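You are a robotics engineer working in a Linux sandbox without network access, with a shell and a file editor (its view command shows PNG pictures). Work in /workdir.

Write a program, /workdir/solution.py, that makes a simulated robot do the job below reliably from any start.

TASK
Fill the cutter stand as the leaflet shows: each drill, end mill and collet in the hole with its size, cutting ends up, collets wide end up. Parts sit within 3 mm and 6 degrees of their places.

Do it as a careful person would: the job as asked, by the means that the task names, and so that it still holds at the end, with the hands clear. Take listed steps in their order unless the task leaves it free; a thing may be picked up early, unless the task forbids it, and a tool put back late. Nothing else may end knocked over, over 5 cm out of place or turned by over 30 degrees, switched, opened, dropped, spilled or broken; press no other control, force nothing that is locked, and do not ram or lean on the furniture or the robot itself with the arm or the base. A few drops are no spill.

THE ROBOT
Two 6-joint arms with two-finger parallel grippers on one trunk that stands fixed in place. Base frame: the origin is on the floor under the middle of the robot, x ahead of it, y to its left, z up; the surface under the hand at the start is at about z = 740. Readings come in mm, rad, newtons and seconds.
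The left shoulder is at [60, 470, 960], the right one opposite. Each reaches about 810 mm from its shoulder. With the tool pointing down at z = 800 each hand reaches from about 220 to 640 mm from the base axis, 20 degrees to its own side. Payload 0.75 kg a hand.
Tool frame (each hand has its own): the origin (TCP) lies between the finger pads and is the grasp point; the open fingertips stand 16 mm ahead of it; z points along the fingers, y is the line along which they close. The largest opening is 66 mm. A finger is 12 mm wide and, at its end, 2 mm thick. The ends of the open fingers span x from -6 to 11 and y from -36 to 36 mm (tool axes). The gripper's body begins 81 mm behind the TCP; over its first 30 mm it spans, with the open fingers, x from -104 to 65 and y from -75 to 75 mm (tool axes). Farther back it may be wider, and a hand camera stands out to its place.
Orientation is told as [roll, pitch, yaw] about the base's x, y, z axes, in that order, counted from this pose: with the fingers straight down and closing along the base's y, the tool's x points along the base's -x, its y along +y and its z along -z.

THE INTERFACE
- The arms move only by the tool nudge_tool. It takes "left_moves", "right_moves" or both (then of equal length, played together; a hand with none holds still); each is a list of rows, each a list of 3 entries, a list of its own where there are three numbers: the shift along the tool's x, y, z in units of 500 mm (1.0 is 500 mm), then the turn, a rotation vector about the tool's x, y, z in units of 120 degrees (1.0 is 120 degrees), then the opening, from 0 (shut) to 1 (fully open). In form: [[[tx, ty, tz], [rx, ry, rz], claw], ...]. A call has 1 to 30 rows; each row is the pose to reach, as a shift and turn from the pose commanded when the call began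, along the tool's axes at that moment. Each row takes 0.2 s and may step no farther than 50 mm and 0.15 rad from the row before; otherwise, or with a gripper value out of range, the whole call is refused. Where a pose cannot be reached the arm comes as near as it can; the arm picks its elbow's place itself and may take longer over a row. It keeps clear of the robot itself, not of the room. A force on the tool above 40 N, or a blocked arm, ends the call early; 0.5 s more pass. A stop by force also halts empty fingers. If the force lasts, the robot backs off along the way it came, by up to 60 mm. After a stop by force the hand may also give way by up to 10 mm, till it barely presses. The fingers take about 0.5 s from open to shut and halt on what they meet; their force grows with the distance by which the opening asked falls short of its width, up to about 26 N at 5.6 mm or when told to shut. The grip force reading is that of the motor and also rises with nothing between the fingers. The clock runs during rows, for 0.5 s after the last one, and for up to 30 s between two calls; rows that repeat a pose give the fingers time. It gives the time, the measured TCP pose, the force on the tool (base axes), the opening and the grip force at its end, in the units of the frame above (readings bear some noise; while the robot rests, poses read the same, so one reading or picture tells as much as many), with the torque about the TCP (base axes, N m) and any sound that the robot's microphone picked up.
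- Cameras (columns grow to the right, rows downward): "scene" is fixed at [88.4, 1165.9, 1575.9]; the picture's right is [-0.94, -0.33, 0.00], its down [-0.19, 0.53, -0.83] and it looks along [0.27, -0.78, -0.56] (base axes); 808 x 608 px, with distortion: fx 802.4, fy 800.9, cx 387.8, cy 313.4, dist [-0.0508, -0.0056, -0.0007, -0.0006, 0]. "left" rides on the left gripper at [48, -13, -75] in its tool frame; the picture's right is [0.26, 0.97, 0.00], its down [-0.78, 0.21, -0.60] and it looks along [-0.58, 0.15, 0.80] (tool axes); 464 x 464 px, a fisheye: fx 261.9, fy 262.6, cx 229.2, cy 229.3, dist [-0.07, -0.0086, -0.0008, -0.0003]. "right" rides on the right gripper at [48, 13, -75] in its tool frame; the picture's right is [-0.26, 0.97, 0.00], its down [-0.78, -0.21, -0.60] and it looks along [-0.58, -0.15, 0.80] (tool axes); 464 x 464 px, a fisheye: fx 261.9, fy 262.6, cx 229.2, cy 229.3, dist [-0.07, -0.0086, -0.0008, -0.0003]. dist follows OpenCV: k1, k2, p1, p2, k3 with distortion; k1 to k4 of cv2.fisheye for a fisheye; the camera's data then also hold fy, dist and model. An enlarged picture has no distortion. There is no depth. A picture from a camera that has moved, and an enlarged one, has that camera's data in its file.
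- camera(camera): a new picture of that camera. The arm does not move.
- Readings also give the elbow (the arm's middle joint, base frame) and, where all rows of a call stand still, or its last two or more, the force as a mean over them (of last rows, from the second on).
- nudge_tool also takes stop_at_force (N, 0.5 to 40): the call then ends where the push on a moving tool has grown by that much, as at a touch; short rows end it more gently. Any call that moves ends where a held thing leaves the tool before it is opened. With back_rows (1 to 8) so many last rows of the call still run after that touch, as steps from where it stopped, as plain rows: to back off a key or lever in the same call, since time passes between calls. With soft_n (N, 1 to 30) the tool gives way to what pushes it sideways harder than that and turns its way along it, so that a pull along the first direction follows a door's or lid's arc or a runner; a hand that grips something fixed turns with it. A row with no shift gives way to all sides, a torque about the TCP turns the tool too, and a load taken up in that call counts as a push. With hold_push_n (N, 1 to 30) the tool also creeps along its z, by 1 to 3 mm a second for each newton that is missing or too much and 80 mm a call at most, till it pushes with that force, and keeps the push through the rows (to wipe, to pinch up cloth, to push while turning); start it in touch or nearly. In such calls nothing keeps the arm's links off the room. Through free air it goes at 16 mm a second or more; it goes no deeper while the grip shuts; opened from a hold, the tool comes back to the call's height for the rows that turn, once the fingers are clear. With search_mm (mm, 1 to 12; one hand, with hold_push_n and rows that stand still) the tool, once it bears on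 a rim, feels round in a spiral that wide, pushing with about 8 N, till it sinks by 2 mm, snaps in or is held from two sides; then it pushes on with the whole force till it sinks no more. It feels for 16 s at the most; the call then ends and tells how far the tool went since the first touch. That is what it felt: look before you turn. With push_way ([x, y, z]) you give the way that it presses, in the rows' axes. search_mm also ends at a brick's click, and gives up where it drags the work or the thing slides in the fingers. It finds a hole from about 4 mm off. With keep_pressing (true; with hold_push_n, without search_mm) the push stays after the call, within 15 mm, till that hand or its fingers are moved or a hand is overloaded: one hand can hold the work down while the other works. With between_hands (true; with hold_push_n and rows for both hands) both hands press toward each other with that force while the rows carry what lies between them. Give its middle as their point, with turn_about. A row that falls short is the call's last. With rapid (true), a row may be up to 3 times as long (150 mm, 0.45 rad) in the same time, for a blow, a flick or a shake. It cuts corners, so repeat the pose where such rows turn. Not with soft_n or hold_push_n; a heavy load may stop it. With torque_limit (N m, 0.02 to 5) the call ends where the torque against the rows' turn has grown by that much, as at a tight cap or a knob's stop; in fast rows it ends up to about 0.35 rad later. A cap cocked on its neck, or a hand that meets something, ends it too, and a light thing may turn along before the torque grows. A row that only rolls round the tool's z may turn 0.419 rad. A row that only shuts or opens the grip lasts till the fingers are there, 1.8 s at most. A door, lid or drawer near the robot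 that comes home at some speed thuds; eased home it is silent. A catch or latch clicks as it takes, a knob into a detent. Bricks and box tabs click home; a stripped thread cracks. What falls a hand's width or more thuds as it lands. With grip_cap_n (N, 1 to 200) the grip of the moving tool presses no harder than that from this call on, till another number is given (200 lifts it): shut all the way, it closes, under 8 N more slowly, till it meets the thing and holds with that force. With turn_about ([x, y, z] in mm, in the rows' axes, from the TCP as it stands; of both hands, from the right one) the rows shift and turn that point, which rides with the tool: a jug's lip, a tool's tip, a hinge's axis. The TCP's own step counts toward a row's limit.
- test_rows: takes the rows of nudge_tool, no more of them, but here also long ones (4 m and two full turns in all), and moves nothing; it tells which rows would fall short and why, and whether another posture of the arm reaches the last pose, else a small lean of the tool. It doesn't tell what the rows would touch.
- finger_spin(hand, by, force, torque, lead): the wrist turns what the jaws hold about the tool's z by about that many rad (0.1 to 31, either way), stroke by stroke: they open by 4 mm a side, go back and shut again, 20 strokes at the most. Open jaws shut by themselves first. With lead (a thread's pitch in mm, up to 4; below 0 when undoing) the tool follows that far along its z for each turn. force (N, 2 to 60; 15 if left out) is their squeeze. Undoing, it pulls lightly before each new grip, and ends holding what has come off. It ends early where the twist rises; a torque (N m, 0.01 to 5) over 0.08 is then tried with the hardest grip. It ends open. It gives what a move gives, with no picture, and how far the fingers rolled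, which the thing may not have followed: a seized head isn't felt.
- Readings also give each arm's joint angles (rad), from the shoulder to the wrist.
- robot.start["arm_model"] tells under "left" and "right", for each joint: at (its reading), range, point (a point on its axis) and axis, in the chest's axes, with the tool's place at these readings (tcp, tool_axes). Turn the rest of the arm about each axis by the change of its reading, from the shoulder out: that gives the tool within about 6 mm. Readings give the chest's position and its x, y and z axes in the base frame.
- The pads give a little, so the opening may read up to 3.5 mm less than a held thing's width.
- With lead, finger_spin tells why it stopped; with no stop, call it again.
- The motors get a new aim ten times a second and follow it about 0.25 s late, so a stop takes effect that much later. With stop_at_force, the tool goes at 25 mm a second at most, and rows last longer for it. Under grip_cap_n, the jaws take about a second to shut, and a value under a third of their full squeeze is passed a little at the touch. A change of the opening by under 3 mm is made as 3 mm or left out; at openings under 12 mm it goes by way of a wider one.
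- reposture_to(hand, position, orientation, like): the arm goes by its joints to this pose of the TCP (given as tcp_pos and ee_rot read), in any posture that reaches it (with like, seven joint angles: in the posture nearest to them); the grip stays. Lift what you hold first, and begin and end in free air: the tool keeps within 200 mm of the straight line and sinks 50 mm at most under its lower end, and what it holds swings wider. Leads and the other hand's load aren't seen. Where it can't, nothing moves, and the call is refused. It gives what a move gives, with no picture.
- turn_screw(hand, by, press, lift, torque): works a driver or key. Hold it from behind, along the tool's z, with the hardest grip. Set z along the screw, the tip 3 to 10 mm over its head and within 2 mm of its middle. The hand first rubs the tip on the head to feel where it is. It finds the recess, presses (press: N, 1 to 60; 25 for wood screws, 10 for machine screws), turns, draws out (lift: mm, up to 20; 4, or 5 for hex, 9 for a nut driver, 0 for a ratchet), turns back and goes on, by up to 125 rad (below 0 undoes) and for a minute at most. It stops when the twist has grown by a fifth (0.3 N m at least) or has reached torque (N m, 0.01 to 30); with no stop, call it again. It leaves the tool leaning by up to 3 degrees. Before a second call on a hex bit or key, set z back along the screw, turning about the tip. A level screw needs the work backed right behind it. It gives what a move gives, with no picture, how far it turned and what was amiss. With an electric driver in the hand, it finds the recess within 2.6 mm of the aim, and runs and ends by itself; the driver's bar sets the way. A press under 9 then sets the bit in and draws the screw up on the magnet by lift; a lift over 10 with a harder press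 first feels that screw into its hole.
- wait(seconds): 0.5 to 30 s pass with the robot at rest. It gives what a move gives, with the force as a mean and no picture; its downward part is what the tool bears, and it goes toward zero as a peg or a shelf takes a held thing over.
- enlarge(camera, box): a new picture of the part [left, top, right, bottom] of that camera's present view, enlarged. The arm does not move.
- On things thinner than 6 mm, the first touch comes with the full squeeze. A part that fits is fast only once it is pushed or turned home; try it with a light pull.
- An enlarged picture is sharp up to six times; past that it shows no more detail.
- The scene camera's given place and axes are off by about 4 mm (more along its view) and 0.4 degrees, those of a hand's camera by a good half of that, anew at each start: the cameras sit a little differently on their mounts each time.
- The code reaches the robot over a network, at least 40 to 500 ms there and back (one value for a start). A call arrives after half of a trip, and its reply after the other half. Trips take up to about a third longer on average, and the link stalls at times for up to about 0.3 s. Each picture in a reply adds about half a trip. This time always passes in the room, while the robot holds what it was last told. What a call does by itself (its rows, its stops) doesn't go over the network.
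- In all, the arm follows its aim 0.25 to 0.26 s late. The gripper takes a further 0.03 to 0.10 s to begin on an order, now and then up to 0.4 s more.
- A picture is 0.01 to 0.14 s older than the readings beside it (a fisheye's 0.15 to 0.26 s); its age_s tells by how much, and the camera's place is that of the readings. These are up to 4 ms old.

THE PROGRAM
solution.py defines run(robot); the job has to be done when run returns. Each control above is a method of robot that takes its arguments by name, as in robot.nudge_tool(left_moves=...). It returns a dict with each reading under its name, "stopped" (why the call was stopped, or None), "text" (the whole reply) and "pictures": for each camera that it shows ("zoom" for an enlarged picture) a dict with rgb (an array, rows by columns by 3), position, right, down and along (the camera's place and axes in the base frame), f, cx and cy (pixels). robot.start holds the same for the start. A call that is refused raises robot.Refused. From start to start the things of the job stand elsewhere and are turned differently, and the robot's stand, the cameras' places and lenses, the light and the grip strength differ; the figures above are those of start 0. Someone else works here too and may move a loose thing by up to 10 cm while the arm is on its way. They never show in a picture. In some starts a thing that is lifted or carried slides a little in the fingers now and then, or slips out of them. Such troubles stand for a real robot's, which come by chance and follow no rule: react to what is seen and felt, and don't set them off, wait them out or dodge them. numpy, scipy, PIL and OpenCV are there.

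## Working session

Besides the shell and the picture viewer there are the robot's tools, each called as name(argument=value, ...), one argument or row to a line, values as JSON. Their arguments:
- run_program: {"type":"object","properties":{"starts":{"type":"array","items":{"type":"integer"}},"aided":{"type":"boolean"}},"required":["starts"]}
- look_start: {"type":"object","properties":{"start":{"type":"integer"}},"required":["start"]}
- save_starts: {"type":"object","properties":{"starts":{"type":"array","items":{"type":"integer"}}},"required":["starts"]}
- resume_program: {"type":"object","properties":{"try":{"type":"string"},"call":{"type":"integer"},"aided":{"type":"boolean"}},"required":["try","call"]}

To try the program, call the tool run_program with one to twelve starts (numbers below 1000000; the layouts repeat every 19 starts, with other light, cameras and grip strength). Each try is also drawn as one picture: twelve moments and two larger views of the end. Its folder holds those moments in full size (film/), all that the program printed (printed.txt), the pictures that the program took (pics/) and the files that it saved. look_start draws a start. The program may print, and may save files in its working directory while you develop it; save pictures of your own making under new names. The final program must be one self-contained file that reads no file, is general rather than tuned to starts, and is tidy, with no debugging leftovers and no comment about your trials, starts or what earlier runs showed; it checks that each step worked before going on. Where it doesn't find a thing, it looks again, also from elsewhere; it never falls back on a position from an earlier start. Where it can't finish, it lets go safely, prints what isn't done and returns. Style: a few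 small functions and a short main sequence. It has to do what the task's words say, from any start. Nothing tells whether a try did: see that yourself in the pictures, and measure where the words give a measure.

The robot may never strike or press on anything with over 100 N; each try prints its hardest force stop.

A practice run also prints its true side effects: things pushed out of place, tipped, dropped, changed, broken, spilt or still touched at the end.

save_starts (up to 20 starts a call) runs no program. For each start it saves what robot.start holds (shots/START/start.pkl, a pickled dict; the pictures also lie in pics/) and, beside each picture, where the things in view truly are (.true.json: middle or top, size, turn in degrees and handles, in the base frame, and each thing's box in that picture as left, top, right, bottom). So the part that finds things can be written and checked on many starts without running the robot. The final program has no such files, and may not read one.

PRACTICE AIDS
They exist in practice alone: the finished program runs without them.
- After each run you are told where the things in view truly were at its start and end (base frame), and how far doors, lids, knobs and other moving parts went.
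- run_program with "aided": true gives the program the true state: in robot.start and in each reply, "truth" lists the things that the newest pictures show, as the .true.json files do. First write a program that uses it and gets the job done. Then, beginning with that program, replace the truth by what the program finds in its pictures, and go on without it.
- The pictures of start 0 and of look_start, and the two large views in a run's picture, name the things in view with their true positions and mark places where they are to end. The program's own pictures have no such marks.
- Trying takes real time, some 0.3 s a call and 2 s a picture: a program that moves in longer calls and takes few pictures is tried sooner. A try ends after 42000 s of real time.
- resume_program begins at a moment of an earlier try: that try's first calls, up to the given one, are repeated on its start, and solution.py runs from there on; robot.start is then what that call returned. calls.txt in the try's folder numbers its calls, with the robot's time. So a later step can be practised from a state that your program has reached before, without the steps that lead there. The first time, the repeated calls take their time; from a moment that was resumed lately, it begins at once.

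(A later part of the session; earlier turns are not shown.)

```bash
cd /workdir; cat src/30_pictures.py src/35_room.py src/45_outline.py src/50_plan.py
```

```text
# ---------------------------------------------------------------- pictures

def camera_pose(picture):
    axes = np.array([picture["right"], picture["down"], picture["along"]]).T
    return pose(Rotation.from_matrix(axes).as_matrix(), picture["position"])


class View:
    """A picture with its lens and the place of its camera."""

    def __init__(self, picture, place):
        self.lens, self.place = picture, place
        self.q = self.tool = self.opening = self.tint = None  # set for a hand's camera
        self.rgb = picture["rgb"].astype(np.float32)
        self.centre = np.array([picture["cx"], picture["cy"]])
        self.focal = np.array([picture["f"], picture.get("fy", picture["f"])])

    def told_in(self, frame):
        """The same view, with places told in another frame."""
        view = copy.copy(self)
        view.place, view.tool = inverse(frame) @ self.place, inverse(frame) @ self.tool
        return view

    def pixels(self, points):
        return project(self.lens, apply(inverse(self.place), points))

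    def rays(self, pixels):
        """Unit directions, in the camera's axes, of a hand camera's pixels."""
        xy = (pixels - self.centre) / self.focal
        if self.lens.get("model") == "fisheye":
            xy = cv2.fisheye.undistortPoints(xy.reshape(-1, 1, 2), np.eye(3), np.array(self.lens["dist"]))
            xy = xy.reshape(pixels.shape)
        return unit(np.concatenate([xy, np.ones_like(xy[..., :1])], -1))

    def sample(self, points, image=None):
        """The picture's values at a 2-d array of points in the room."""
        uv = self.pixels(points).astype(np.float32)
        return cv2.remap(self.rgb if image is None else image, uv[..., 0], uv[..., 1], cv2.INTER_LINEAR)

    def shows(self, points, border=4):
        uv, size = self.pixels(points), np.array(self.rgb.shape[1::-1])
        inside = ((uv > border) & (uv < size - 1 - border)).all(-1)
        if self.lens.get("model") == "fisheye":
            inside &= np.linalg.norm(uv - self.centre, axis=-1) < 0.53 * size[0]
        return inside

    def sees(self, points):
        """Whether points are in a hand camera's picture and not behind the fingers."""
        eye = apply(inverse(self.tool), self.place[:3, 3])
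        ray = apply(inverse(self.tool), points) - eye
        at_tips = eye + ray * (16 - eye[2]) / np.maximum(ray[..., 2:], 1e-3)
        between_fingers = (np.abs(at_tips[..., 1]) < self.opening / 2 - 3) & (at_tips[..., 0] > -70)
        return self.shows(points) & ((at_tips[..., 0] > 12) | between_fingers)


def project(lens, points):
    """Pixels of points given in the camera's axes."""
    xy, depth = points[..., :2], points[..., 2:]
    k = lens.get("dist")
    if lens.get("model") == "fisheye":
        r = np.linalg.norm(xy, axis=-1, keepdims=True) + 1e-9
        a = np.minimum(np.arctan2(r, depth), 1.5)
        xy = xy / r * a * (1 + k[0] * a**2 + k[1] * a**4 + k[2] * a**6 + k[3] * a**8)
    else:
        xy = np.clip(xy / np.maximum(depth, 1e-3), -1.8, 1.8)
        if k is not None:
            r2 = (xy**2).sum(-1, keepdims=True)
            xy = xy * (1 + k[0] * r2 + k[1] * r2**2)
    return xy * [lens["f"], lens.get("fy", lens["f"])] + [lens["cx"], lens["cy"]]


def patch(centre, rows, columns, step):
    """A level grid of points as seen from above: rows run toward -x, columns toward -y."""
    x, y = np.meshgrid((rows / 2 - 0.5 - np.arange(rows)) * step,
                       (columns / 2 - 0.5 - np.arange(columns)) * step, indexing="ij")
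    return np.dstack([x, y, 0 * x]) + centre


def vertex(a, b, c):
    """Where the parabola through three evenly spaced values peaks, from the middle one."""
    return np.clip(0.5 * (a - c) / np.minimum(a - 2 * b + c, -1e-9), -1, 1)


def best_match(image, template):
    """The template's shift from the image's middle (pixels, up and left) and its score."""
    score = np.nan_to_num(cv2.matchTemplate(image, template, cv2.TM_CCOEFF_NORMED))
    i, j = np.unravel_index(score[1:-1, 1:-1].argmax(), np.array(score.shape) - 2) + np.array([1, 1])
    found = np.array([i + vertex(*score[i - 1:i + 2, j]), j + vertex(*score[i, j - 1:j + 2])])
    return (np.array(score.shape) - 1) / 2 - found, score[i, j]


@functools.cache
def label_image(size, blur):
    text = str(size)
    ink = np.zeros((32, 10 + 20 * len(text)), np.float32)
    for i, digit in enumerate(text):
        rows = [f"{int(GLYPHS[digit][k:k + 5], 16):020b}" for k in range(0, 140, 5)]
        left = 5 + 19.2 * i + 0.4 * (len(text) - 1)
        ink += cv2.warpAffine(np.array([list(map(int, r)) for r in rows], np.float32),
                              np.float32([[1, 0, left], [0, 1, 2]]), ink.shape[::-1])
    return cv2.GaussianBlur(1 - ink, (0, 0), blur)


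def find_labels(view, reach):
    """The stand's size labels, sought within reach (mm): their places and where they appear."""
    red, pairs = np.ascontiguousarray(view.rgb[..., 0]), []
    for (_, size), hole in HOLES.items():
        place = hole + LABEL_OFFSET
        blur = 1.6 * np.linalg.norm(view.place[:3, 3] - place) / view.focal[0]
        template = label_image(size, round(float(np.clip(blur, 1, 2.4)), 1))
        if view.shows(place, 12) and unit(view.place[:3, 3] - place)[2] > 0.3:
            grid = patch(place, *(np.array(template.shape) + 4 * round(reach)), 0.5)
            shift, score = best_match(view.sample(grid, red), template)
            if score > 0.72:
                pairs.append((place, place + np.append(shift / 2, 0)))
    if not pairs:
        return np.zeros((0, 3)), np.zeros((0, 3))
    places, seen = np.array(pairs).transpose(1, 0, 2)
    shift = seen - places
    allowed = 0.8 + 0.004 * reach * np.linalg.norm(places[:, None] - places, axis=2)
    agree = np.linalg.norm(shift[:, None] - shift, axis=2) < allowed
    keep = agree[agree.sum(1).argmax()]
    return places[keep], seen[keep]


# ---------------------------------------------------------------- parts and free room

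class Trouble(Exception):
    """A step did not work; it may be tried again after a new look."""


@dataclass(eq=False)
class Part:
    kind: str
    size: int
    ends: np.ndarray = None  # middles of its foot and its top; None while its place is not known
    seated: bool = False
    taken_from: np.ndarray = None
    last_seen: tuple = (0, 0)

    def __str__(self):
        return f"{self.size} mm {self.kind}"

    @property
    def hole(self):
        return HOLES[self.kind, self.size]

    @property
    def length(self):
        return LENGTHS[self.kind, self.size]

    @property
    def radius(self):
        return COLLET_RADIUS if self.kind == COLLET else self.size / 2

    def lying(self, foot, axis):
        return np.array([foot, foot + self.length * axis])

    def lose(self):
        self.last_seen, self.ends, self.seated = self.ends.mean(0)[:2], None, False

    def home(self):
        return self.lying(self.hole - HOLE_DEPTH[self.kind] * EZ, EZ)


def axis_of(ends):
    return unit(ends[1] - ends[0])


@functools.cache
def hand_balls(sign, opening):
    """Balls (x, y, z, radius) that fill the fingers, the body, the cameras and the wrist."""
    balls = []
    for back in (1.5, 4, 7, 11, 16, 22, 29, 38, 49, 62, 78):
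        half, r = 5.0 + 0.3 * back, min(1.0 + 0.21 * back, 14)
        for x in np.linspace(r - half, half - r, 4 if back < 12 else 3 if back < 30 else 2):
            balls += [(x, side * (opening / 2 + 0.05 * back + r), 16 - back, r) for side in (-1, 1)]
    balls += [(x, y, -90, 14) for x in (-27, -5, 17) for y in np.linspace(-63, 63, 7)]
    balls += [(53, -13 * sign, -82, 17), (35, -13 * sign, -92, 14)]
    balls += [(x, y, -117, 27) for x in (-55, -76, -97) for y in (-14, 14)]
    return np.array(balls + [(0, 0, z, 42) for z in (-130, -165, -200)], float)


def rod_balls(ends, radius):
    count = int(np.linalg.norm(ends[1] - ends[0]) / max(radius, 5)) + 1
    inset = radius * axis_of(ends)
    return np.c_[np.linspace(ends[0] + inset, ends[1] - inset, count), np.full(count, radius)]


def box_distance(points, boxes):
    p = points[..., None, :]
    return np.linalg.norm(np.maximum(np.maximum(boxes[:, 0] - p, p - boxes[:, 1]), 0), axis=-1).min(-1)


def rod_distance(points, ends, radius):
    offset, axis = points - ends.mean(0), axis_of(ends)
    along = offset @ axis
    across = np.sqrt(np.maximum((offset**2).sum(-1) - along**2, 0))
    return np.hypot(np.maximum(np.abs(along) - np.linalg.norm(ends[1] - ends[0]) / 2, 0),
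                    np.maximum(across - radius, 0))


def ball_gap(points, radii, balls):
    return (np.linalg.norm(points[..., None, :] - balls[:, :3], axis=-1) - balls[:, 3]).min(-1) - radii


def clearance(T, balls, rods):
    """The least gap between balls that ride on the poses T and the table, board, leaflet and rods."""
    p = apply(T, balls[:, :3])
    leaflet = np.maximum.reduce([0.9 * (138 + 0.48 * (p[..., 2] + 14) - p[..., 0]),
                                 np.abs(p[..., 1]) - 240, p[..., 2] - 290])
    gaps = [p[..., 2] - MAT[0, 2], box_distance(p, np.vstack([WOOD, [MAT]])), leaflet]
    gaps += [rod_distance(p, ends, radius) for ends, radius in rods]
    return (np.min(gaps, axis=0) - balls[:, 3]).min(-1)


# ---------------------------------------------------------------- a cutter in the fingers

def edge_strength(profiles, step):
    """How sharply the colour changes along each profile (rows by samples by colours), from 0 to 1."""
    slope = np.linalg.norm(np.gradient(profiles, axis=1), axis=2) / step
    return slope / (slope + 6)


def straight_edges(view, line, side, across, pixel):
    """The straight edges beside a line of points: each one's offsets at the line's ends, and its strength."""
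    step = across[1] - across[0]
    strip = view.sample(line[:, None] + across[:, None] * side)
    strength = edge_strength(strip.reshape(len(line) // 5, 5, -1, 3).mean(1), step / pixel)
    share, slants = np.linspace(-0.5, 0.5, len(strength)), np.arange(-0.8, 0.8, step / np.ptp(across) * 2) * np.ptp(across) / 2
    votes = np.mean([np.interp(across + s * slants[:, None], across, row, 0, 0) for s, row in zip(share, strength)], 0)
    peaks = np.argwhere(votes[1:-1, 1:-1] == cv2.dilate(votes, np.ones((9, 5)))[1:-1, 1:-1]) + 1
    edges = []
    for i, j in peaks[np.argsort(-votes[tuple(peaks.T)])[:12]]:
        middle = across[j] + step * vertex(*votes[i, j - 1:j + 2])
        slant = slants[i] + step * vertex(*votes[i - 1:i + 2, j])
        edges.append((middle + slant * share[[0, -1]], votes[i, j]))
    return edges


def rim_points(eye, ends, radius, angles):
    """Points on that part of a foot's rim which stands out against the background."""
    axis = axis_of(ends)
    side = unit(np.cross(axis, eye - ends[0]))
    outer = np.cross(side, axis) * np.sign((eye - ends[0]) @ axis)
    angles = np.radians(angles)[:, None]
    return ends[0] + (radius - 0.15) * (np.cos(angles) * outer + np.sin(angles) * side)


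class ShankFit:
    """Finds a held cutter in the tool's frame, from its shank's outline and from where it was thought to be."""

    def __init__(self, part, ends, spread):
        self.prior, self.radius, self.spread = ends, part.radius, np.array(spread)
        self.slimming = 0.3 if part.kind == DRILL else -0.9  # pixels by which its outline looks too narrow
        self.reach = (5 * EZ - ends[0]) @ axis_of(ends)
        self.x = np.zeros(5)  # in spreads: shift and lean across the pads; shift, swivel and slide along them
        self.cues = []

    def ends(self, x=None):
        across, lean, shift, swivel, slide = (self.x if x is None else x) * self.spread
        axis = axis_of(self.prior)
        pivot, normal = self.prior[0] + self.reach * axis, np.cross(axis, EY)
        R = turn(swivel * EY + lean * normal)
        return (self.prior + slide * axis - pivot) @ R.T + pivot + across * EY + shift * normal

    def misfit(self, x):
        return np.concatenate([x[:2], x[2:] / (1 + x[2:] ** 2 / 4) ** 0.25] + [cue(x) for cue in self.cues])

    def add(self, cue):
        self.cues.append(cue)
        self.x = least_squares(self.misfit, self.x).x

    def use_sides(self, view, length, leeway):
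        """Take in the shank's two sides, sought within leeway (mm); tells the weaker one's strength."""
        eye, ends = view.place[:3, 3], self.ends()
        axis = axis_of(ends)
        side = unit(np.cross(axis, eye - ends[0]))
        line = ends[0] + np.linspace(2, length, 100)[:, None] * axis
        pixel = 1 / np.linalg.norm(view.pixels(line[50] + side) - view.pixels(line[50]))

        def offsets(x):
            ends = self.ends(x)
            normal = unit(np.cross(axis_of(ends), eye - ends[0]))
            toward = np.cross(normal, axis_of(ends))
            sine = self.radius / ((eye - ends[0]) @ toward)
            planes = [normal * np.sqrt(1 - sine**2) + sign * sine * toward for sign in (-1, 1)]
            return np.concatenate([(eye - line[[2, -3]]) @ n / (side @ n) for n in planes])

        def errors(expected, seen):
            miss = (expected - seen).reshape(2, 2)
            width = miss[1] - miss[0] - self.slimming * pixel
            return np.append(miss.mean(0) / 0.4, [width.mean(), width[1] - width[0]]) / pixel

        across = np.arange(-leeway, leeway, 0.4 * pixel)
        left, right = (straight_edges(view, line, side, across + sign * self.radius, pixel) for sign in (-1, 1))
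        expected = offsets(self.x)
        slopes = np.array([errors(offsets(self.x + d), offsets(self.x - d)) for d in np.eye(5) / 2]).T
        weight = np.linalg.inv(np.eye(4) + 4 * slopes @ slopes.T)

        def worth(pair):
            miss = errors(expected, np.append(pair[0][0], pair[1][0]))
            return pair[0][1] + pair[1][1] - 0.04 * miss @ weight @ miss

        (a, first), (b, second) = max(((a, b) for a in left for b in right), key=worth)
        self.add(lambda x: errors(offsets(x), np.append(a, b)))
        return min(first, second)

    def use_foot(self, view, leeway):
        """Take in the foot's rim, sought within leeway (mm); tells its strength."""
        eye, axis = view.place[:3, 3], axis_of(self.ends())
        rim = rim_points(eye, self.ends(), self.radius, np.linspace(-60, 60, 25))
        pixel = 1 / np.linalg.norm(view.pixels(rim[12] + axis) - view.pixels(rim[12]))
        along = np.arange(-leeway, leeway, 0.3 * pixel)
        strength = edge_strength(view.sample(rim[:, None] + along[:, None] * axis), 0.3).mean(0)
        best = (strength - 0.15 * (along / leeway) ** 2).argmax()
        ray = unit(rim[12] + along[best] * axis - eye)
        normal = unit(axis - (axis @ ray) * ray)
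        self.add(lambda x: (rim_points(eye, self.ends(x), self.radius, [0]) - eye) @ normal / (0.1 + 0.3 * pixel))
        return strength[best]


# ---------------------------------------------------------------- choosing grasps and poses

def grasp_of(part, reach, lean, ahead=5.0):
    """A part's ends in the tool's frame: held `reach` from its foot, the fingers leaning toward the foot."""
    axis = -np.array([np.cos(np.radians(lean)), 0, np.sin(np.radians(lean))])
    return part.lying(ahead * EZ - reach * axis, axis)


def frame_of(ends, side):
    x = axis_of(ends)
    z = unit(np.cross(x, side))
    return pose(np.array([x, np.cross(z, x), z]).T, ends[0])


def holding(ends, grasp, spin):
    """The tool poses at which a part so grasped has these ends; spin (degrees) turns the hand round it."""
    axis = axis_of(ends)
    side = EY if abs(axis[2]) > 0.9 else np.cross(EZ, axis)
    return frame_of(ends, side) @ pose(turn(EX, np.radians(spin)), np.zeros(3)) @ inverse(frame_of(grasp, EY))


def rating(arm, stages, opening, enough, but=None):
    """Above 0 where the arm can take all the poses of a move; 1 with room to spare in joints and around."""
    score = np.min([joint_room(arm.solve(T)) for T in stages], axis=0) / 0.2
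    fit = np.flatnonzero(score > 0)
    if len(fit):
        balls, rods = hand_balls(arm.sign, round(opening)), arm.obstacles(but)
        gap = np.min([clearance(T[fit], balls, rods) for T in stages], axis=0) / enough - 0.15
        score[fit] = np.minimum(np.minimum(score[fit], gap), 1) + 0.05 * np.clip(np.minimum(score[fit], gap), 0, 2)
    return score


def pick_opening(part):
    return 2 * part.radius + 13


def release_opening(part):
    return 2 * part.radius + (8 if part.kind == COLLET else 11)


def pick_pose(arm, part, grasp, but=None):
    """The best pose for taking a part with this grasp, and its rating."""
    upright = abs(axis_of(part.ends)[2]) > 0.9
    spin = np.arange(-120, 121, 10.0) if upright else np.arange(-30, 31, 5.0)
    T = holding(part.ends, grasp, spin)
    score = rating(arm, [T, shifted(T, 15 * EZ), shifted(T, 40 * EZ)], pick_opening(part), 4.0, but or part)
    score -= np.abs(spin) * (0.0005 if upright else 0.008)
    return T[score.argmax()], score.max()


def put_pose(arm, part, grasp, ends):
    """The best pose for standing a part so grasped at these ends, and its rating."""
    spin = np.arange(-90, 91, 5.0)
    T = holding(ends, grasp, spin)
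    stages = [T, shifted(T, (HOLE_DEPTH[part.kind] + 14) * EZ), drawn_back(T, 35)]
    score = rating(arm, stages, release_opening(part), 4.0 if part.kind == COLLET else 8.0, part)
    score -= np.abs(spin) * 0.001
    return T[score.argmax()], score.max()


def grasps(part):
    """Grasps with which a part can be stood in its hole."""
    if part.kind == COLLET:
        return [grasp_of(part, 31, 90 - tilt) for tilt in (10, 20, 30, 40, 50)]
    reaches = (44, 50, 56, 62, 70) if part.kind == DRILL else part.length - np.array([7, 12, 18])
    return [grasp_of(part, reach, lean) for reach in reaches for lean in (24, 28, 32, 36, 42)]


def passing_grasps(part):
    """Grasps near a cutter's foot that leave room for the other hand."""
    return [grasp_of(part, part.length / 2 + along, lean, 8.0)
            for along in (-3, -1, 1, 3) for lean in (0, -10, -20, -30)]


def hand_gaps(giver, taker, grasp, turns):
    """The room between the two hands on one part, for each turn (degrees) of the taker round it."""
    T = holding(giver.grasp, grasp, turns)
    balls = hand_balls(taker.sign, round(pick_opening(giver.held)))
    theirs = hand_balls(giver.sign, round(release_opening(giver.held)))
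    stages = T, drawn_back(T, 20), shifted(T, 20 * EZ)
    return np.min([ball_gap(apply(P, balls[:, :3]), balls[:, 3], theirs).min(-1) for P in stages], axis=0)


def meeting(giver, taker, grasp):
    """The giver's pose, and the taker's as seen from the giver, for handing a part over low above the mat."""
    spin = np.arange(0, 360, 15.0)
    offers = holding(giver.grasp, grasp, spin)
    gaps = np.clip(hand_gaps(giver, taker, grasp, spin) / 8 - 0.2, -1, 1)
    middle = np.clip((giver.root(giver.errors) + taker.root(taker.errors))[1, 3] / 2, -100, 100)
    yaw, tilt, roll, x, y, z = choices(giver.sign * np.arange(-110, -19, 15), np.arange(30, 91, 15),
                                       np.arange(-120, 121, 20), [-120], middle + np.array([-60, 0]), [140, 190])
    G = pose(facing(yaw, tilt, roll), np.c_[x, y, z])
    T = G[:, None] @ offers[gaps > 0]
    rooms = [np.minimum(joint_room(arm.solve(P)), joint_room(arm.solve(drawn_back(P, 60))))
             for arm, P in ((giver, G[:, None]), (taker, T))]
    score = np.minimum(np.minimum(*rooms) / 0.3, gaps[gaps > 0]) - (np.abs(roll) / 600 + z / 500)[:, None]
    for i, k in zip(*np.unravel_index(np.argsort(-score, axis=None)[:300], score.shape)):
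        if min(rooms[0][i, 0], rooms[1][i, k]) > 0 and all(
                clearance(np.array([P, drawn_back(P, 60)]), arm.balls(), arm.obstacles()).min() > 28
                for arm, P in ((giver, G[i]), (taker, T[i, k]))):
            return G[i], offers[gaps > 0][k]
    raise Trouble("the hands cannot meet")
```

```bash
cd /workdir; cat src/36_finding.py src/55_setup.py src/56_survey.py; cat dev/spy.py dev/replay.py dev/mksnaps.py dev/ed.py dev/build.py
```

```text
# ---------------------------------------------------------------- finding loose parts

def chroma(rgb):
    return np.log((rgb[..., 1:] + 4) / (rgb[..., :2] + 4))


def mat_tint(rgb, known):
    """The mat's chroma in a picture that shows enough of it."""
    mat = (greenness(rgb) > 0.45) & (rgb[..., 1] > 60) & (rgb[..., 1] < 245)
    return np.median(chroma(rgb[mat]), 0) if known is None or mat.mean() > 0.1 else known


def metal(view, points):
    """How much points look like steel, and like gold, rather than like the mat, wood or their shade."""
    rgb = cv2.GaussianBlur(view.sample(points), (0, 0), 0.6)
    tint = chroma(rgb) - view.tint
    grey = tint @ [-2.48, 3.57]
    pale_wood = (rgb[..., 0] > 205) & (tint[..., 1] < -0.03)
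    return np.float32(np.clip((grey - 0.3) / 0.35, 0, 1) * ~pale_wood), np.float32(np.clip(-2 * grey - 1, 0, 1))


def at_height(view, points, z):
    """Where the lines of sight through some points reach another height."""
    eye = view.place[:3, 3]
    return eye + (points - eye) * (eye[2] - z) / (eye[2] - points[..., 2:])


def peaks_of(score, least, apart):
    """The places of a map's peaks, the highest first."""
    peaks = np.argwhere((score == cv2.dilate(score, np.ones((apart, apart)))) & (score > least))
    return peaks[np.argsort(-score[tuple(peaks.T)])]


def find_bores(view, middle, reach, step):
    """Collet tops within reach of a point, in its level: each one's middle, bore and score."""
    count = int(21 / step) | 1
    radius = np.linalg.norm(patch([0, 0, 0], count, count, step), axis=2)
    grid = patch(middle, *[count + 2 * int(reach / step)] * 2, step)
    red = cv2.morphologyEx(view.sample(grid)[..., 0], cv2.MORPH_CLOSE, np.ones([int(1 / step) | 1] * 2))
    steel, top = metal(view, grid)[0], np.float32(radius < 10)

    def mean(image, weights):
        return cv2.matchTemplate(np.float32(image), weights / weights.sum(), cv2.TM_CCORR)

    seen, bores, scores = mean(view.sees(grid), top) > 0.999, np.arange(4, 19), []
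    for bore in bores:
        ring = np.float32(1 / (1 + np.exp((bore / 2 + 0.1 - radius) / (0.6 * step))))
        fits = seen & (mean(steel, ring * top) > 0.45) & (mean(red, 1 - ring) < 0.72 * mean(red, ring * top) - 3)
        scores.append(np.where(fits, cv2.matchTemplate(red, ring, cv2.TM_CCOEFF_NORMED, mask=top), 0))
    found, scores = [], np.array(scores)
    for i, j in peaks_of(scores.max(0), 0.7, count):
        k = scores[1:-1, i, j].argmax() + 1
        found.append((grid[i + count // 2, j + count // 2], bores[k] + vertex(*scores[k - 1:k + 2, i, j]), scores[k, i, j]))
    return found


@dataclass
class Bar:
    """What looks like a lying cutter; its ends are the foot and the tip."""
    ends: np.ndarray
    width: float
    gold: bool
    whole: bool


def trace_bar(view, middle, axis):
    """Follow a bar of metal from a point on it to both its ends."""
    along, across = np.arange(-160, 160, 0.5), np.arange(-12, 12.1, 0.5)
    for _ in range(3):
        side = np.cross(EZ, axis)
        strip = middle + along[:, None, None] * axis + across[:, None] * side
        seen = view.sees(strip) & within(at_height(view, strip, 0), MAT, -2)
        steel, gold = metal(view, strip) * seen
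        filled = steel + gold
        on = np.uint8(filled[:, np.abs(across) < 2.6].mean(1) > 0.3)
        runs = cv2.connectedComponents(cv2.morphologyEx(on[:, None], cv2.MORPH_CLOSE, np.ones((9, 1))))[1][:, 0]
        run = np.flatnonzero((runs == runs[len(along) // 2]) & (runs > 0))
        if len(run) < 50:
            return None
        width = np.median(filled[run].sum(1)) / 2
        weights = filled[run] * (np.abs(across) < width / 2 + 3) + 1e-3
        slope, offset = np.polyfit(along[run], weights @ across / weights.sum(1), 1, w=weights.sum(1))
        ends = middle + along[run[[0, -1]], None] * (axis + slope * side) + offset * side
        middle, axis = ends.mean(0), axis_of(ends)
    shade = np.log(view.sample(strip)[run][:, np.abs(across) < 0.4 * width, 0] + 20)
    rough = [shade[rows].std(0).mean() + 3 * gold[run][rows].mean() for rows in (slice(8, 48), slice(-48, -8))]
    around = seen[max(run[0] - 6, 0):run[-1] + 7, np.abs(across) < width / 2 + 1]
    return Bar(ends if rough[0] < rough[1] else ends[::-1], width, gold[run].sum() > 0.15 * filled[run].sum(), around.all())


def find_bars(view, middle, reach):
    """The bars of metal on the board within reach of a point, in its level."""
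    grid = patch(middle, reach, reach, 2.0)
    filled = sum(metal(view, grid)) * view.sees(grid) * within(at_height(view, grid, 0), MAT, -4)
    axes, ridges = turn(EZ, np.radians(np.arange(0, 180, 6))) @ EX, []
    for axis in axes:
        along, across = (np.abs(patch([0, 0, 0], 25, 25, 2.0) @ a) for a in (axis, np.cross(EZ, axis)))
        bands = [np.float32((along < 18) & (np.abs(across - offset) < 2)) for offset in (0, 13)]
        ridges.append(cv2.filter2D(filled, -1, bands[0] / bands[0].sum() - 2 * bands[1] / bands[1].sum()))
    bars, ridges = [], np.array(ridges)
    for i, j in peaks_of(ridges.max(0), 0.45, 7):
        if all(rod_distance(grid[i, j], bar.ends, bar.width / 2) > 3 for bar in bars):
            bar = trace_bar(view, grid[i, j], axes[ridges[:, i, j].argmax()])
            if bar and all(np.linalg.norm((bar.ends - b.ends).mean(0)) > 6 for b in bars):
                bars.append(bar)
    return bars


# ---------------------------------------------------------------- getting to know the place

def locate_board(robot, arms):
    """Move the arms out of the view and find the board in the scene camera's picture."""
    for arm in arms:
        arm.swing([arm.rest_joints()])
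    for _ in range(3):
        picture = robot.camera(camera="scene")["pictures"]["scene"]
        stand, score = find_board(View(picture, camera_pose(picture)))
        if score > 0.4:
            for arm in arms:
                arm.base = inverse(stand)
            return
    raise Trouble("the board is not to be seen")


def label_views(arm, count):
    """Poses that look at the stand from postures as unlike each other as can be."""
    yaw, tilt, roll, y, height = choices(np.arange(-70, 71, 20), [-20, 0, 20, 40], [-30, 0, 30], [-70, 0, 70], [120, 180])
    R = facing(yaw, tilt, roll)
    sight = R @ [0.05, 0, 1]
    T = pose(R, np.c_[0 * y - 20, y, 0 * y + 36] + sight / np.minimum(sight[:, 2:], -0.3) * height[:, None])
    q = arm.solve(T)
    fit = (joint_room(q) > 0.15) & (T[:, 0, 3] < 20) & (np.abs(q[:, 3]) < 1.7) & (np.abs(q[:, 5]) < 2.2)
    fit[fit] = clearance(T[fit], arm.balls(), []) > 45
    plain = np.abs(tilt - 10) + np.abs(roll) + 0.3 * np.abs(yaw) + 0.1 * np.abs(y) - 0.2 * height
    T, q, chosen = T[fit], q[fit], [plain[fit].argmin()]
    while len(chosen) < count:
        chosen.append(np.linalg.norm((q[:, None] - q[chosen]) * [2, 2, 1, 1, 1, 0.7], axis=2).min(1).argmax())
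    return T[chosen]


def calibrate(arm):
    """Learn from the stand's labels where the hand truly is when the motors tell a pose."""
    for T in label_views(arm, 14):
        arm.go(T, margin=40)
        view = arm.look()
        if not (len(arm.sightings) > 2 and arm.learn(view, (8, 3), 5)):
            arm.learn(view, (32, 8, 3), 6)
        if len(arm.sightings) == 9:
            return
    if len(arm.sightings) < 6:
        raise Trouble(f"the {arm.side} hand cannot read the stand's labels")


# ---------------------------------------------------------------- looking for the parts

# Places to look at: the drills' rack, then the whole mat
SPOTS = np.array([[-40, 230], [-40, 335]] + [[x, y] for y in (-320, -200, -70, 100, 300) for x in (50, -110)], float)


def view_pose(arm, spot):
    """The best pose for looking down on a spot of the mat, and its rating."""
    yaw, tilt, far = choices(np.arange(-60, 61, 20), np.arange(0, 51, 10), [230, 280])
    R = facing(yaw, tilt)
    T = pose(R, np.append(spot, 18) - far[:, None] * (R @ [-0.05, 0, 1]) - R @ arm.eye()[:3, 3])
    room = np.minimum(joint_room(arm.solve(T)) / 0.15, clearance(T, arm.balls(), arm.obstacles()) / 30 - 1)
    score = np.minimum(room, 1) - tilt / 100 - np.abs(yaw) / 300 + far / 500
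    return T[score.argmax()], score.max()


def box_round(ends, margin):
    return (ends[:, None] + margin * np.vstack([np.eye(3), -np.eye(3)])).reshape(-1, 3)


def explained(view, point, parts):
    """Whether what shows at a point is one of these parts."""
    sight = np.linspace(view.place[:3, 3], at_height(view, point, 0), 150)
    return any(rod_distance(sight, p.ends, p.radius).min() < 2 for p in parts if p.ends is not None)


def identify_collet(arm, top):
    """Tell from a close picture which collet has its top here, and note its place."""
    found = find_bores(arm.zoom(box_round(top[None], 17), 40), top, 5, 0.35)
    for top, bore, score in found[:1]:
        part = min((p for p in arm.parts if p.kind == COLLET), key=lambda p: abs(p.size - bore))
        part.ends, part.seated = part.lying(top - part.length * EZ, EZ), False
        return part


def resting_ends(view, ends, size):
    """The ends of a cutter of this size that is seen at these ends: in a rack's grooves, or on the mat."""
    line = np.linspace(*ends, 60)
    racked = any(all(within(line, rail).any() for rail in rails) for rails in RAILS.values())
    return at_height(view, ends, 11.8 + 0.707 * size if racked else size / 2)


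def identify_cutter(arm, bar):
    """Tell from a close picture, by its colour, length and width, which cutter a bar is, and note its place."""
    view = arm.zoom(box_round(bar.ends, 16))
    bar = trace_bar(view, bar.ends.mean(0), axis_of(bar.ends))
    if bar is None or not bar.whole:
        return None

    def misfit(part):
        length = np.linalg.norm(np.diff(resting_ends(view, bar.ends, part.size), axis=0))
        return np.hypot((length + 1 - part.length) / 2, (bar.width + 1 - part.size) / 1.5)

    part = min((p for p in arm.parts if p.kind == (MILL if bar.gold else DRILL)), key=misfit)
    if misfit(part) < 3:
        ends = resting_ends(view, bar.ends, part.size)
        part.ends, part.seated = part.lying(ends[0], axis_of(ends)), False
        return part


def look_at(arms, spot, known):
    """Look down on a spot and note the loose parts there; those that are in the set `known` are passed over."""
    arm = max(arms, key=lambda a: view_pose(a, spot)[1])
    arm.other.park()
    arm.grip(MAX_OPENING)
    arm.go(view_pose(arm, spot)[0], margin=30)
    view = arm.look()
    arm.learn(view, least=4)
    for top, _, _ in find_bores(view, np.append(spot, LENGTHS[COLLET, 6]), 150, 0.8):
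        if not explained(view, top, known):
            known |= {identify_collet(arm, top)} - {None}
    for bar in find_bars(view, np.append(spot, 18), 170):
        if bar.whole and np.linalg.norm(np.diff(bar.ends, axis=0)) > 48 and not explained(view, bar.ends.mean(0), known):
            known |= {identify_cutter(arm, bar)} - {None}


def search(arms, wanted, spots):
    """Look at one spot after the other till all the wanted parts are found."""
    known = {p for p in arms[0].parts if p.seated}
    for spot in spots:
        if all(p.ends is not None for p in wanted):
            return
        try:
            look_at(arms, spot, known)
        except Trouble as trouble:
            print(f"Could not look at a part of the mat: {trouble}")


def find_again(arms, part):
    """Look for a part where it was last known, and from there outward."""
    spots = np.vstack([SPOTS, SPOTS + [25, 50], np.clip(part.last_seen, *MAT[:, :2])])
    search(arms, [part], spots[np.argsort(np.linalg.norm(spots - part.last_seen, axis=1))])
    if part.ends is None:
        raise Trouble(f"the {part} is not to be found")
"""Development only: runs core with logging of its steps."""
import sys; sys.path.insert(0,'/workdir/dev')
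import core, traceback, time, pickle
from core import *
from rec import *
np.set_printoptions(precision=1,suppress=True,linewidth=200)
W=dict(zip(range(6,17),'six seven eight nine ten eleven twelve thirteen fourteen fifteen sixteen'.split()))
def true_of(truth,p):
    n=f"{W[p.size]} millimetre {'jobber drill' if p.kind==DRILL else p.kind}"
    return next((t for t in truth or [] if t['name']==n),None)
import copy
def snapshot(arms):
    parts=arms[0].parts
    return copy.deepcopy(dict(parts=[dict(p.__dict__) for p in parts],arms=[dict({k:v for k,v in a.__dict__.items() if k not in('robot','parts','other','held','reply')},held=None if a.held is None else parts.index(a.held)) for a in arms]))
def restore(C,robot,snap):
    parts=[C.Part(d['kind'],d['size']) for d in snap['parts']]
    for p,d in zip(parts,snap['parts']): p.__dict__.update(copy.deepcopy(d))
    arms=[C.Arm(robot,s,parts) for s in('left','right')]; arms[0].other,arms[1].other=arms[::-1]
    for a,d in zip(arms,snap['arms']): a.__dict__.update(copy.deepcopy(d)); a.held=None if d['held'] is None else parts[d['held']]
    return arms,parts
def resumed(run,call,main):
    def m(C,robot,say):
        L=pickle.load(open(f'/workdir/runs/{run}/snaps.pkl','rb')); robot.start=L['start']
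        arms,parts=restore(C,robot,L['snaps'][call]); arms[0].reply=arms[1].reply=robot.wait(seconds=.5)
        main(C,robot,say,arms,parts)
    return spy(m,run)
def spy(main=None,source=None):
  def run(robot):
    import importlib; importlib.reload(core); C=core
    robot=Rec(robot); out=open('out.txt','w'); t0=time.time()
    def say(*a): print(f'[{len(robot.calls)}]',*a,file=out,flush=True)
    def pr(*a): say('PRINT',*a); print(*a)
    C.print=pr
    start=pickle.load(open(f'/workdir/runs/{source}/snaps.pkl','rb'))['start'] if source else robot.start; snaps={}
    S=stand_of(start['truth'])+[.6,0,0] if start.get('truth') else None
    def err(p,ends):
        for c in robot.calls[::-1][:3]:
            t=true_of(c[2].get('truth'),p)
            if t and S is not None: return 'err',np.array(t['centre'])-S-ends.mean(0),'dtilt %.0f'%(t['tilt']-np.degrees(np.arccos(np.clip(axis_of(ends)[2],-1,1))))
        return ()
    def hook(obj,name,after=None,before=None):
        f=getattr(obj,name)
        def g(*a,**k):
            if before: before(*a,**k)
            r=f(*a,**k)
            if after: after(r,*a,**k)
            return r
        setattr(obj,name,g)
    st={'ctx':None,'fit':[]}
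    def viewed(v,arm,pic):
        robot.note('view',side=arm.side,ctx=st['ctx'],lens=pic,place=v.place,tool=v.tool,opening=v.opening,tint=v.tint,held=arm.held and (arm.held.kind,arm.held.size),grasp=arm.grasp,
                   parts={(p.kind,p.size):(p.ends,p.seated) for p in arm.parts},S=S); st['v']=v
    hook(C.Arm,'view_of',viewed)
    def learnt(r,arm,v,*a,**k):
        n=robot.notes[-1]
        if n['tag']=='view' and n['lens'] is v.lens: n['place'],n['tool']=v.place,v.tool
    hook(C.Arm,'learn',learnt)
    for name in ('calibrate','look_at','check_place','check_grasp','is_seated'):
        hook(C,name,before=lambda *a,name=name,**k: st.update(ctx=(name,*[(x.kind,x.size) for x in a if isinstance(x,C.Part)]),fit=[]))
    hook(C.ShankFit,'use_sides',lambda r,*a: st['fit'].append(round(float(r),2))); hook(C.ShankFit,'use_foot',lambda r,*a: st['fit'].append(round(float(r),2)))
    hook(C,'trace_bar',lambda r,*a: st.update(bar=r)); hook(C,'find_bores',lambda r,*a: st.update(bores=r))
    hook(C,'calibrate',lambda r,arm: say('cal',arm.side,len(arm.sightings),arm.errors[18:21]))
    hook(C,'look_at',before=lambda arms,spot,known: say('look',spot))
    hook(C,'identify_collet',lambda p,arm,top: say('  collet',p,top[:2],[(round(b,1),round(float(s),2)) for _,b,s in st['bores']],*(err(p,p.ends) if p else ())))
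    def cut(p,arm,bar):
        b=st['bar']; say('  cutter',p,bar.ends[:,:2].ravel(),b and b.whole,*(('dL %.1f dw %.1f'%(np.linalg.norm(np.diff(C.resting_ends(st['v'],b.ends,p.size),axis=0))-p.length,b.width-p.size),*err(p,p.ends)) if p else ()))
    hook(C,'identify_cutter',cut)
    hook(C,'take',before=lambda arm,p,g: say('take',arm.side[0],p,p.ends.ravel()))
    hook(C,'check_place',lambda r,arm,p,T: say('  pre',st['fit'],*err(p,p.ends)))
    hook(C,'close_on',lambda r,arm,p: say('  gap',arm.side[0],arm.reading('finger_gap')))
    hook(C,'check_grasp',before=lambda arm,*a: st.update(g=arm.grasp),after=lambda r,arm,*a: say('  held',arm.side[0],st['fit'],'foot moved',arm.grasp[0]-st['g'][0],'gap',arm.reading('finger_gap'),*err(arm.held,apply(arm.tool(),arm.grasp))))
    hook(C,'enter_hole',lambda r,arm,H: say('  enter',r,apply(arm.tool(),arm.grasp[0])-arm.held.hole if r else ''))
    hook(C,'is_seated',lambda r,arm,p: say('  seated',p,r,st['fit'],*err(p,p.home())))
    hook(C,'hand_over',before=lambda *a: say('  hand over')); hook(C,'set_down',before=lambda arm,e: say('  set down',e[0]))
    for name in ('step_home','step_aside'): hook(C,name,before=lambda arms,p: snaps.update({len(robot.calls):snapshot(arms)}))
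    def sent(*a,**k):
        t=robot.calls[-1][2]['text']
        for line in t.split('\n'):
            if any(w in line for w in ('heard','leant','stopped in','out of reach')): say('  !!',line[:200])
    f=C.Arm.send
    def send(self,*a,**k):
        try: f(self,*a,**k)
        finally: sent()
    C.Arm.send=send
    try: (main or (lambda C,r,say: C.run(r)))(C,robot,say)
    except Exception: say(traceback.format_exc()); print('CRASH',traceback.format_exc()[-400:])
    finally: say('real time %.0f'%(time.time()-t0)); robot.save(); pickle.dump(dict(start=start,snaps=snaps),open('snaps.pkl','wb'))
  return run
"""Replays a logged run through core (as long as the calls come in the same order)."""
import sys; sys.path.insert(0,'/workdir/dev')
import core,pickle,numpy as np,glob
from core import *
from mont import *
np.set_printoptions(precision=2,suppress=True,linewidth=200)
def load(r): return pickle.load(open(glob.glob(f'/workdir/runs/{r}*/log.pkl')[0] if '_' not in r else f'/workdir/runs/{r}/log.pkl','rb'))
class End(BaseException): pass
class Fake:
    class Refused(Exception): pass
    def __init__(s,L,upto): s.start=L['start']; s.calls=L['calls'][:upto]; s.i=0
    def __getattr__(s,name):
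        def f(**kw):
            if s.i>=len(s.calls) or s.calls[s.i][0]!=name: raise End
            s.i+=1; return s.calls[s.i-1][2]
        return f
def replay(r,upto):
    L=load(r); robot=Fake(L,upto); got={}
    f=core.fill_stand
    def g(robot,arms,parts): got.update(arms=arms,P={(p.kind,p.size):p for p in parts}); f(robot,arms,parts)
    core.fill_stand=g
    try: core.run(robot)
    except End: pass
    core.fill_stand=f; print('replayed',robot.i)
    return got['arms'],got['P']
def view(n):
    v=View(n['lens'],n['place']); v.tool,v.opening,v.tint=n['tool'],n['opening'],n['tint']; return v
import sys,os,shutil
from replay import Fake,load,End
import spy
r=sys.argv[1]; os.makedirs('/tmp/w'+r,exist_ok=True); os.chdir('/tmp/w'+r)
try: spy.spy()(Fake(load(r),5000))
except End: pass
shutil.copy('snaps.pkl',f'/workdir/runs/{r}/snaps.pkl')
import pickle; print(list(pickle.load(open('snaps.pkl','rb'))['snaps']))
def sub(f,a,b,n=1):
    import glob
    f=glob.glob(f'/workdir/src/{f}*.py')[0]
    s=open(f).read(); assert a in s,(f,a); open(f,'w').write(s.replace(a,b) if n==0 else s.replace(a,b,n))
def tail(f,marker,new):
    import glob
    f=glob.glob(f'/workdir/src/{f}*.py')[0]
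    s=open(f).read(); open(f,'w').write(s[:s.index(marker)]+new)
def span(f,a,b,new):
    import glob
    f=glob.glob(f'/workdir/src/{f}*.py')[0]
    s=open(f).read(); i=s.index(a); j=s.index(b,i); open(f,'w').write(s[:i]+new+s[j:])
import glob
open('/workdir/dev/core.py','w').write(''.join(open(f).read() for f in sorted(glob.glob('/workdir/src/*.py'))))
```

```bash
cd /workdir; ls runs/015_start0 runs/015_start0/film | head -40; cat dev/rec.py; cat dev/t31.py; sed -n 1,120p runs/015_start4/out.txt | cut -c1-200
```

```text
runs/015_start0:
calls.txt
film
film.png
log.pkl
out.txt
pics
printed.txt
snaps.pkl
solution.py

runs/015_start0/film:
00_0s.png
01_58s.png
02_111s.png
03_186s.png
04_287s.png
05_403s.png
06_622s.png
07_819s.png
08_1018s.png
09_1258s.png
10_1475s.png
11_1771s.png
"""Development only: records every call of a run."""
import pickle, time, numpy as np
class Rec:
    def __init__(s,robot): s._r=robot; s.start=robot.start; s.Refused=robot.Refused; s.calls=[]; s.notes=[]
    def __getattr__(s,name):
        def f(**kw):
            r=getattr(s._r,name)(**kw); s.calls.append((name,kw,r)); return r
        return f
    def note(s,tag,**kw): s.notes.append(dict(kw,tag=tag,call=len(s.calls)))
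    def save(s): pickle.dump(dict(start=s.start,calls=s.calls,notes=s.notes),open('log.pkl','wb'))
def stand_of(truth):
    return np.array([t for t in truth if t['name']=='twelve millimetre end mill'][0]['centre'])*[1,1,0]+[-39,183,754]
from replay import *
np.set_printoptions(precision=1,suppress=True,linewidth=220,formatter={'float':lambda x:'%5.1f'%x})
import sys
for r in sys.argv[1:]:
  for a in pickle.load(open(f'/tmp/att_{r}.pkl','rb')):
    if a['part'][0]!=DRILL: continue
    f=lambda T: apply(T,a['grasp'][0])-a['hole']; s=a['stages']
    print(s[0]['call'],a['part'][1],'OK ' if a['ok'] else 'no ','aim',f(s[0]['T'])[:2],'hover',f(a['T0']),'1',f(s[0]['got']),'2',f(s[1]['got']),'miss1',(s[0]['q']-s[0]['qt'])*1000,'F',s[1]['force'])
[35] cal left 9 [2.  2.5 1. ]
[68] cal right 9 [ 0.1 -0.9  4.9]
[69] look [-40. 230.]
[75]   cutter 12 mm drill [-105.   319.1   46.5  319.5] True dL -0.7 dw -0.9
[76]   cutter 6 mm drill [-91.5 352.5   1.  352.4] True dL -1.4 dw -0.4 err [-0.1 -1.3 -0. ] dtilt 0
[77]   cutter 8 mm drill [-97.2 283.4  17.8 283.1] True dL -1.3 dw -0.7 err [ 0.7 -1.1  0.5] dtilt 0
[78]   cutter None [-97.5 388.4  22.  388.7] False
[79]   cutter 10 mm drill [-100.5  177.6   31.5  178.6] True dL -0.9 dw -0.9
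[80]   cutter 7 mm drill [-93.5 213.1  10.5 213.5] True dL -2.0 dw -1.0 err [-0.4 -0.6  0.3] dtilt 0
[81]   cutter 11 mm drill [-101.3  248.4   36.7  249. ] True dL -1.8 dw -1.4
[81] look [-40. 335.]
[87]   cutter 9 mm drill [-98.  388.3  22.  388.8] True dL -2.1 dw -0.6 err [ 0.4 -1.2 -0.2] dtilt 0
[87] look [  50. -320.]
[93]   collet 12 mm collet [ -35.6 -370.4] [(np.float64(12.0), 0.98)] err [-1.4  0.   0. ] dtilt 0
[94]   collet None [  34.8 -388.8] []
[95]   cutter 14 mm end mill [  -6.5 -344.5   82.5 -344.4] True dL 0.3 dw -1.0 err [-0.1  0.4  0.3] dtilt 0
[96]   cutter 8 mm end mill [   7.3 -383.6   67.7 -383.1] True dL -0.4 dw -0.4 err [-1.   0.1  0.5] dtilt 0
[97]   cutter 10 mm end mill [   1.7 -303.9   72.7 -303.5] True dL 0.3 dw -1.2 err [-0.4  0.2  0.1] dtilt 0
[98]   cutter 16 mm end mill [  -9.7 -261.8   84.8 -264. ] True dL 1.3 dw -0.8 err [ 0.6  0.1 -0.1] dtilt 0
[99]   cutter 12 mm end mill [  -4.5 -180.6   78.8 -185. ] True dL -0.7 dw 0.2 err [ 0.4  0.1 -0.3] dtilt 0
[100]   cutter 6 mm end mill [  10.3 -224.1   61.2 -225.1] True dL -0.1 dw -0.1 err [-0.7  0.2 -0. ] dtilt 0
[100] look [-110. -320.]
[106]   collet 16 mm collet [-129.2 -276. ] [(np.float64(16.1), 0.98)] err [-1.1  0.3  0. ] dtilt 0
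[107]   collet 8 mm collet [-139.6 -384.8] [(np.float64(8.2), 0.98)] err [-1.4 -0.2  0. ] dtilt 0
[108]   collet 6 mm collet [ -93.2 -384.8] [(np.float64(6.3), 0.97)] err [-1.1 -0.6  0. ] dtilt 0
[108] look [  50. -200.]
[114]   collet 10 mm collet [106.8 -79.2] [(np.float64(10.0), 0.98)] err [-0.8 -0.2  0. ] dtilt 0
[114] look [-110. -200.]
[119]   collet 14 mm collet [-132.4 -136.8] [(np.float64(14.1), 0.98)] err [-0.6  0.5  0. ] dtilt 0
[119] take r 10 mm collet [107.2 -78.8   0.  107.2 -78.8  34. ]
[124]   collet 10 mm collet [106.2 -78.8] [(np.float64(9.9), 0.98)] err [-0.1 -0.2  0. ] dtilt 0
[124]   pre [] err [-0.1 -0.2  0. ] dtilt 0
[127]   gap r 24.3
[128]   set down [-120.  -15.    0.]
[132] take l 9 mm drill [-98.5 389.2  18.2  26.5 389.3  18.2]
[138]   pre [0.91, 0.89] err [ 0.9 -0.9 -0.2] dtilt -0
[141]   gap l 7.8
[148]   held l [0.91, 0.9, 0.86, 0.87] foot moved [-0.4 -0.2  0.9] gap 7.8 err [-1.2 -1.  -0. ] dtilt -0
[150]   enter True [ 0.9  0.4 -5.7]
[155]   seated 9 mm drill True [0.91] err [0.4 0.  0. ] dtilt 0
[155] take l 8 mm drill [-96.8 283.9  17.5  20.2 284.2  17.5]
[161]   pre [0.8, 0.84] err [ 0.8 -0.5  0.6] dtilt -0
[164]   gap l 6.8
[171]   held l [0.89, 0.93, 0.83, 0.9] foot moved [-0.2 -0.3 -0.2] gap 6.8 err [ 0.5 -1.4 -0.5] dtilt -0
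[174]   enter False 
[177]   held l [0.91, 0.91, 0.71, 0.71] foot moved [ 0.1 -0.   0.1] gap 6.8 err [ 0.8 -0.5  0.2] dtilt 0
[180]   enter False 
[183]   held l [0.9, 0.9, 0.72, 0.76] foot moved [0.  0.1 1.1] gap 6.8 err [ 0.5 -1.7  0.3] dtilt -1
[186]   enter False 
[189]   held l [0.91, 0.82, 0.85, 0.69] foot moved [ 0.9 -0.3 -2.6] gap 6.8 err [ 0.9 -0.5  0.6] dtilt -0
[192]   enter False 
[195]   held l [0.88, 0.77, 0.79, 0.69] foot moved [0.  0.1 0.6] gap 6.8 err [0.6 0.1 0.4] dtilt -0
[198]   enter False 
[201]   held l [0.89, 0.69, 0.82, 0.61] foot moved [ 0.2 -0.  -1. ] gap 6.8 err [ 0.7 -0.8  0.6] dtilt 0
[204]   enter False 
[207]   held l [0.89, 0.88, 0.69, 0.63] foot moved [0.  0.2 0.1] gap 6.8 err [ 0.5 -0.8 -0.2] dtilt 1
[210]   enter False 
[213]   held l [0.88, 0.91, 0.65, 0.65] foot moved [ 0.  -0.1 -0.5] gap 6.8 err [ 0.5 -1.1 -0.1] dtilt -0
[216]   enter False 
[216] PRINT Trouble: the 8 mm drill does not go into its hole
[224]   held l [0.86, 0.95, 0.76, 0.85] foot moved [-0.1 -0.   0.7] gap 6.8 err [-0.  -0.7  0.4] dtilt 0
[227]   enter False 
[230]   held l [0.89, 0.88, 0.59, 0.55] foot moved [ 0.6  0.3 -1.3] gap 6.8 err [ 0.6 -1.7  0.8] dtilt 0
[233]   enter False 
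[236]   held l [0.87, 0.77, 0.8, 0.72] foot moved [ 0.4 -0.3 -0.5] gap 6.8 err [ 0.1 -0.7  0.3] dtilt -0
[239]   enter False 
[242]   held l [0.87, 0.9, 0.66, 0.67] foot moved [-0.   0.1 -0.4] gap 6.8 err [0.4 0.  0.5] dtilt 0
[245]   enter False 
[248]   held l [0.89, 0.91, 0.71, 0.7] foot moved [-0.  -0.1 -0. ] gap 6.8 err [ 0.6 -0.4  0.6] dtilt 1
[251]   enter False 
[254]   held l [0.88, 0.75, 0.8, 0.73] foot moved [ 0.4  0.2 -0. ] gap 6.8 err [0.6 0.3 1.1] dtilt 1
[257]   enter False 
[260]   held l [0.86, 0.89, 0.66, 0.69] foot moved [-0.  -0.1 -1.3] gap 6.8 err [ 0.6 -0.3  1. ] dtilt 0
[263]   enter False 
[266]   held l [0.84, 0.84, 0.72, 0.75] foot moved [ 1.6  0.1 -4.2] gap 6.8 err [ 1.1 -0.3  0.2] dtilt 2
[269]   enter False 
[269] PRINT Trouble: the 8 mm drill does not go into its hole
[276]   held l [0.87, 0.87, 0.8, 0.91] foot moved [0.1 0.2 1.4] gap 6.8 err [ 1.3 -0.7  1.7] dtilt 1
[279]   enter False 
[282]   held l [0.86, 0.95, 0.82, 0.89] foot moved [ 0.  -0.1 -3.4] gap 6.8 err [ 0.4 -1.2  0.6] dtilt 0
[285]   enter False 
[288]   held l [0.87, 0.96, 0.8, 0.92] foot moved [ 0.  -0.2  1.1] gap 6.8 err [ 0.1 -1.1  1. ] dtilt -1
[291]   enter False 
[294]   held l [0.85, 0.96, 0.8, 0.96] foot moved [ 0.6  0.6 -0.2] gap 6.8 err [ 0.6 -0.4  0.9] dtilt 3
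[297]   enter False 
[300]   held l [0.87, 0.96, 0.79, 0.93] foot moved [-0.1 -0.2 -1.4] gap 6.8 err [ 1.  -0.8  1.3] dtilt 2
[303]   enter False 
[306]   held l [0.87, 0.96, 0.8, 0.96] foot moved [0.2 0.1 1.2] gap 6.8 err [ 1.2 -0.3  1.9] dtilt 2
[309]   enter False 
[312]   held l [0.88, 0.96, 0.79, 0.95] foot moved [-0.  -0.   0.4] gap 6.8 err [ 1.9 -0.9  1.6] dtilt 3
[315]   enter False 
[318]   held l [0.86, 0.96, 0.8, 0.94] foot moved [-0.1 -0.3 -1.8] gap 6.8 err [ 1.7 -0.2  1.1] dtilt 3
[321]   enter False 
[321] PRINT Trouble: the 8 mm drill does not go into its hole
[329]   held l [0.87, 0.95, 0.81, 0.95] foot moved [0.1 0.2 0.6] gap 6.8 err [ 0.9 -0.6  0.8] dtilt 2
[331]   enter True [ 2.1  0.2 -5.6]
[336]   seated 8 mm drill True [0.79] err [0.4 0.  0. ] dtilt 0
[336] take l 7 mm drill [-94.7 213.4  16.7  14.3 213.8  16.7]
[342]   pre [0.88, 0.87] err [-0.4 -0.1  0.3] dtilt -0
[345]   gap l 5.9
[351]   held l [0.94, 0.91, 0.92, 0.89] foot moved [-0.4 -0.2  0. ] gap 5.9 err [-0.4 -1.   0.2] dtilt 0
[353]   enter True [ 0.1  0.7 -7.1]
[358]   seated 7 mm drill True [0.91] err [0.4 0.  0. ] dtilt 0
[358] take l 6 mm drill [-92.  354.3  16.    1.  354.2  16. ]
[363]   pre [0.78, 0.81] err [ 0.5 -0.8  0.1] dtilt 0
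[366]   gap l 4.8
[372]   held l [0.93, 0.93, 0.85, 0.91] foot moved [-0.4 -0.1  0.6] gap 4.8 err [-0.2 -0.3  0.7] dtilt -1
[374]   enter True [ 2.2 -0.1 -6.5]
[379]   seated 6 mm drill True [0.76] err [0.4 0.  0. ] dtilt 0
[379] take l 12 mm drill [-104.4  319.3   20.3   46.6  319.4   20.3]
[384]   pre [0.82, 0.86]
[387]   gap l 11.1
[393]   held l [0.9, 0.75, 0.82, 0.78] foot moved [-0.3 -0.1  0.4] gap 11.1
[396]   enter False 
[399]   held l [0.88, 0.89, 0.68, 0.68] foot moved [-0.1 -0.3  1. ] gap 11.1
[402]   enter False 
[405]   held l [0.88, 0.9, 0.7, 0.67] foot moved [ 0.3  0.3 -0.5] gap 11.1
[408]   enter False 
[411]   held l [0.88, 0.76, 0.7, 0.65] foot moved [-0.  -0.1  0.1] gap 11.1
[414]   enter False 
```

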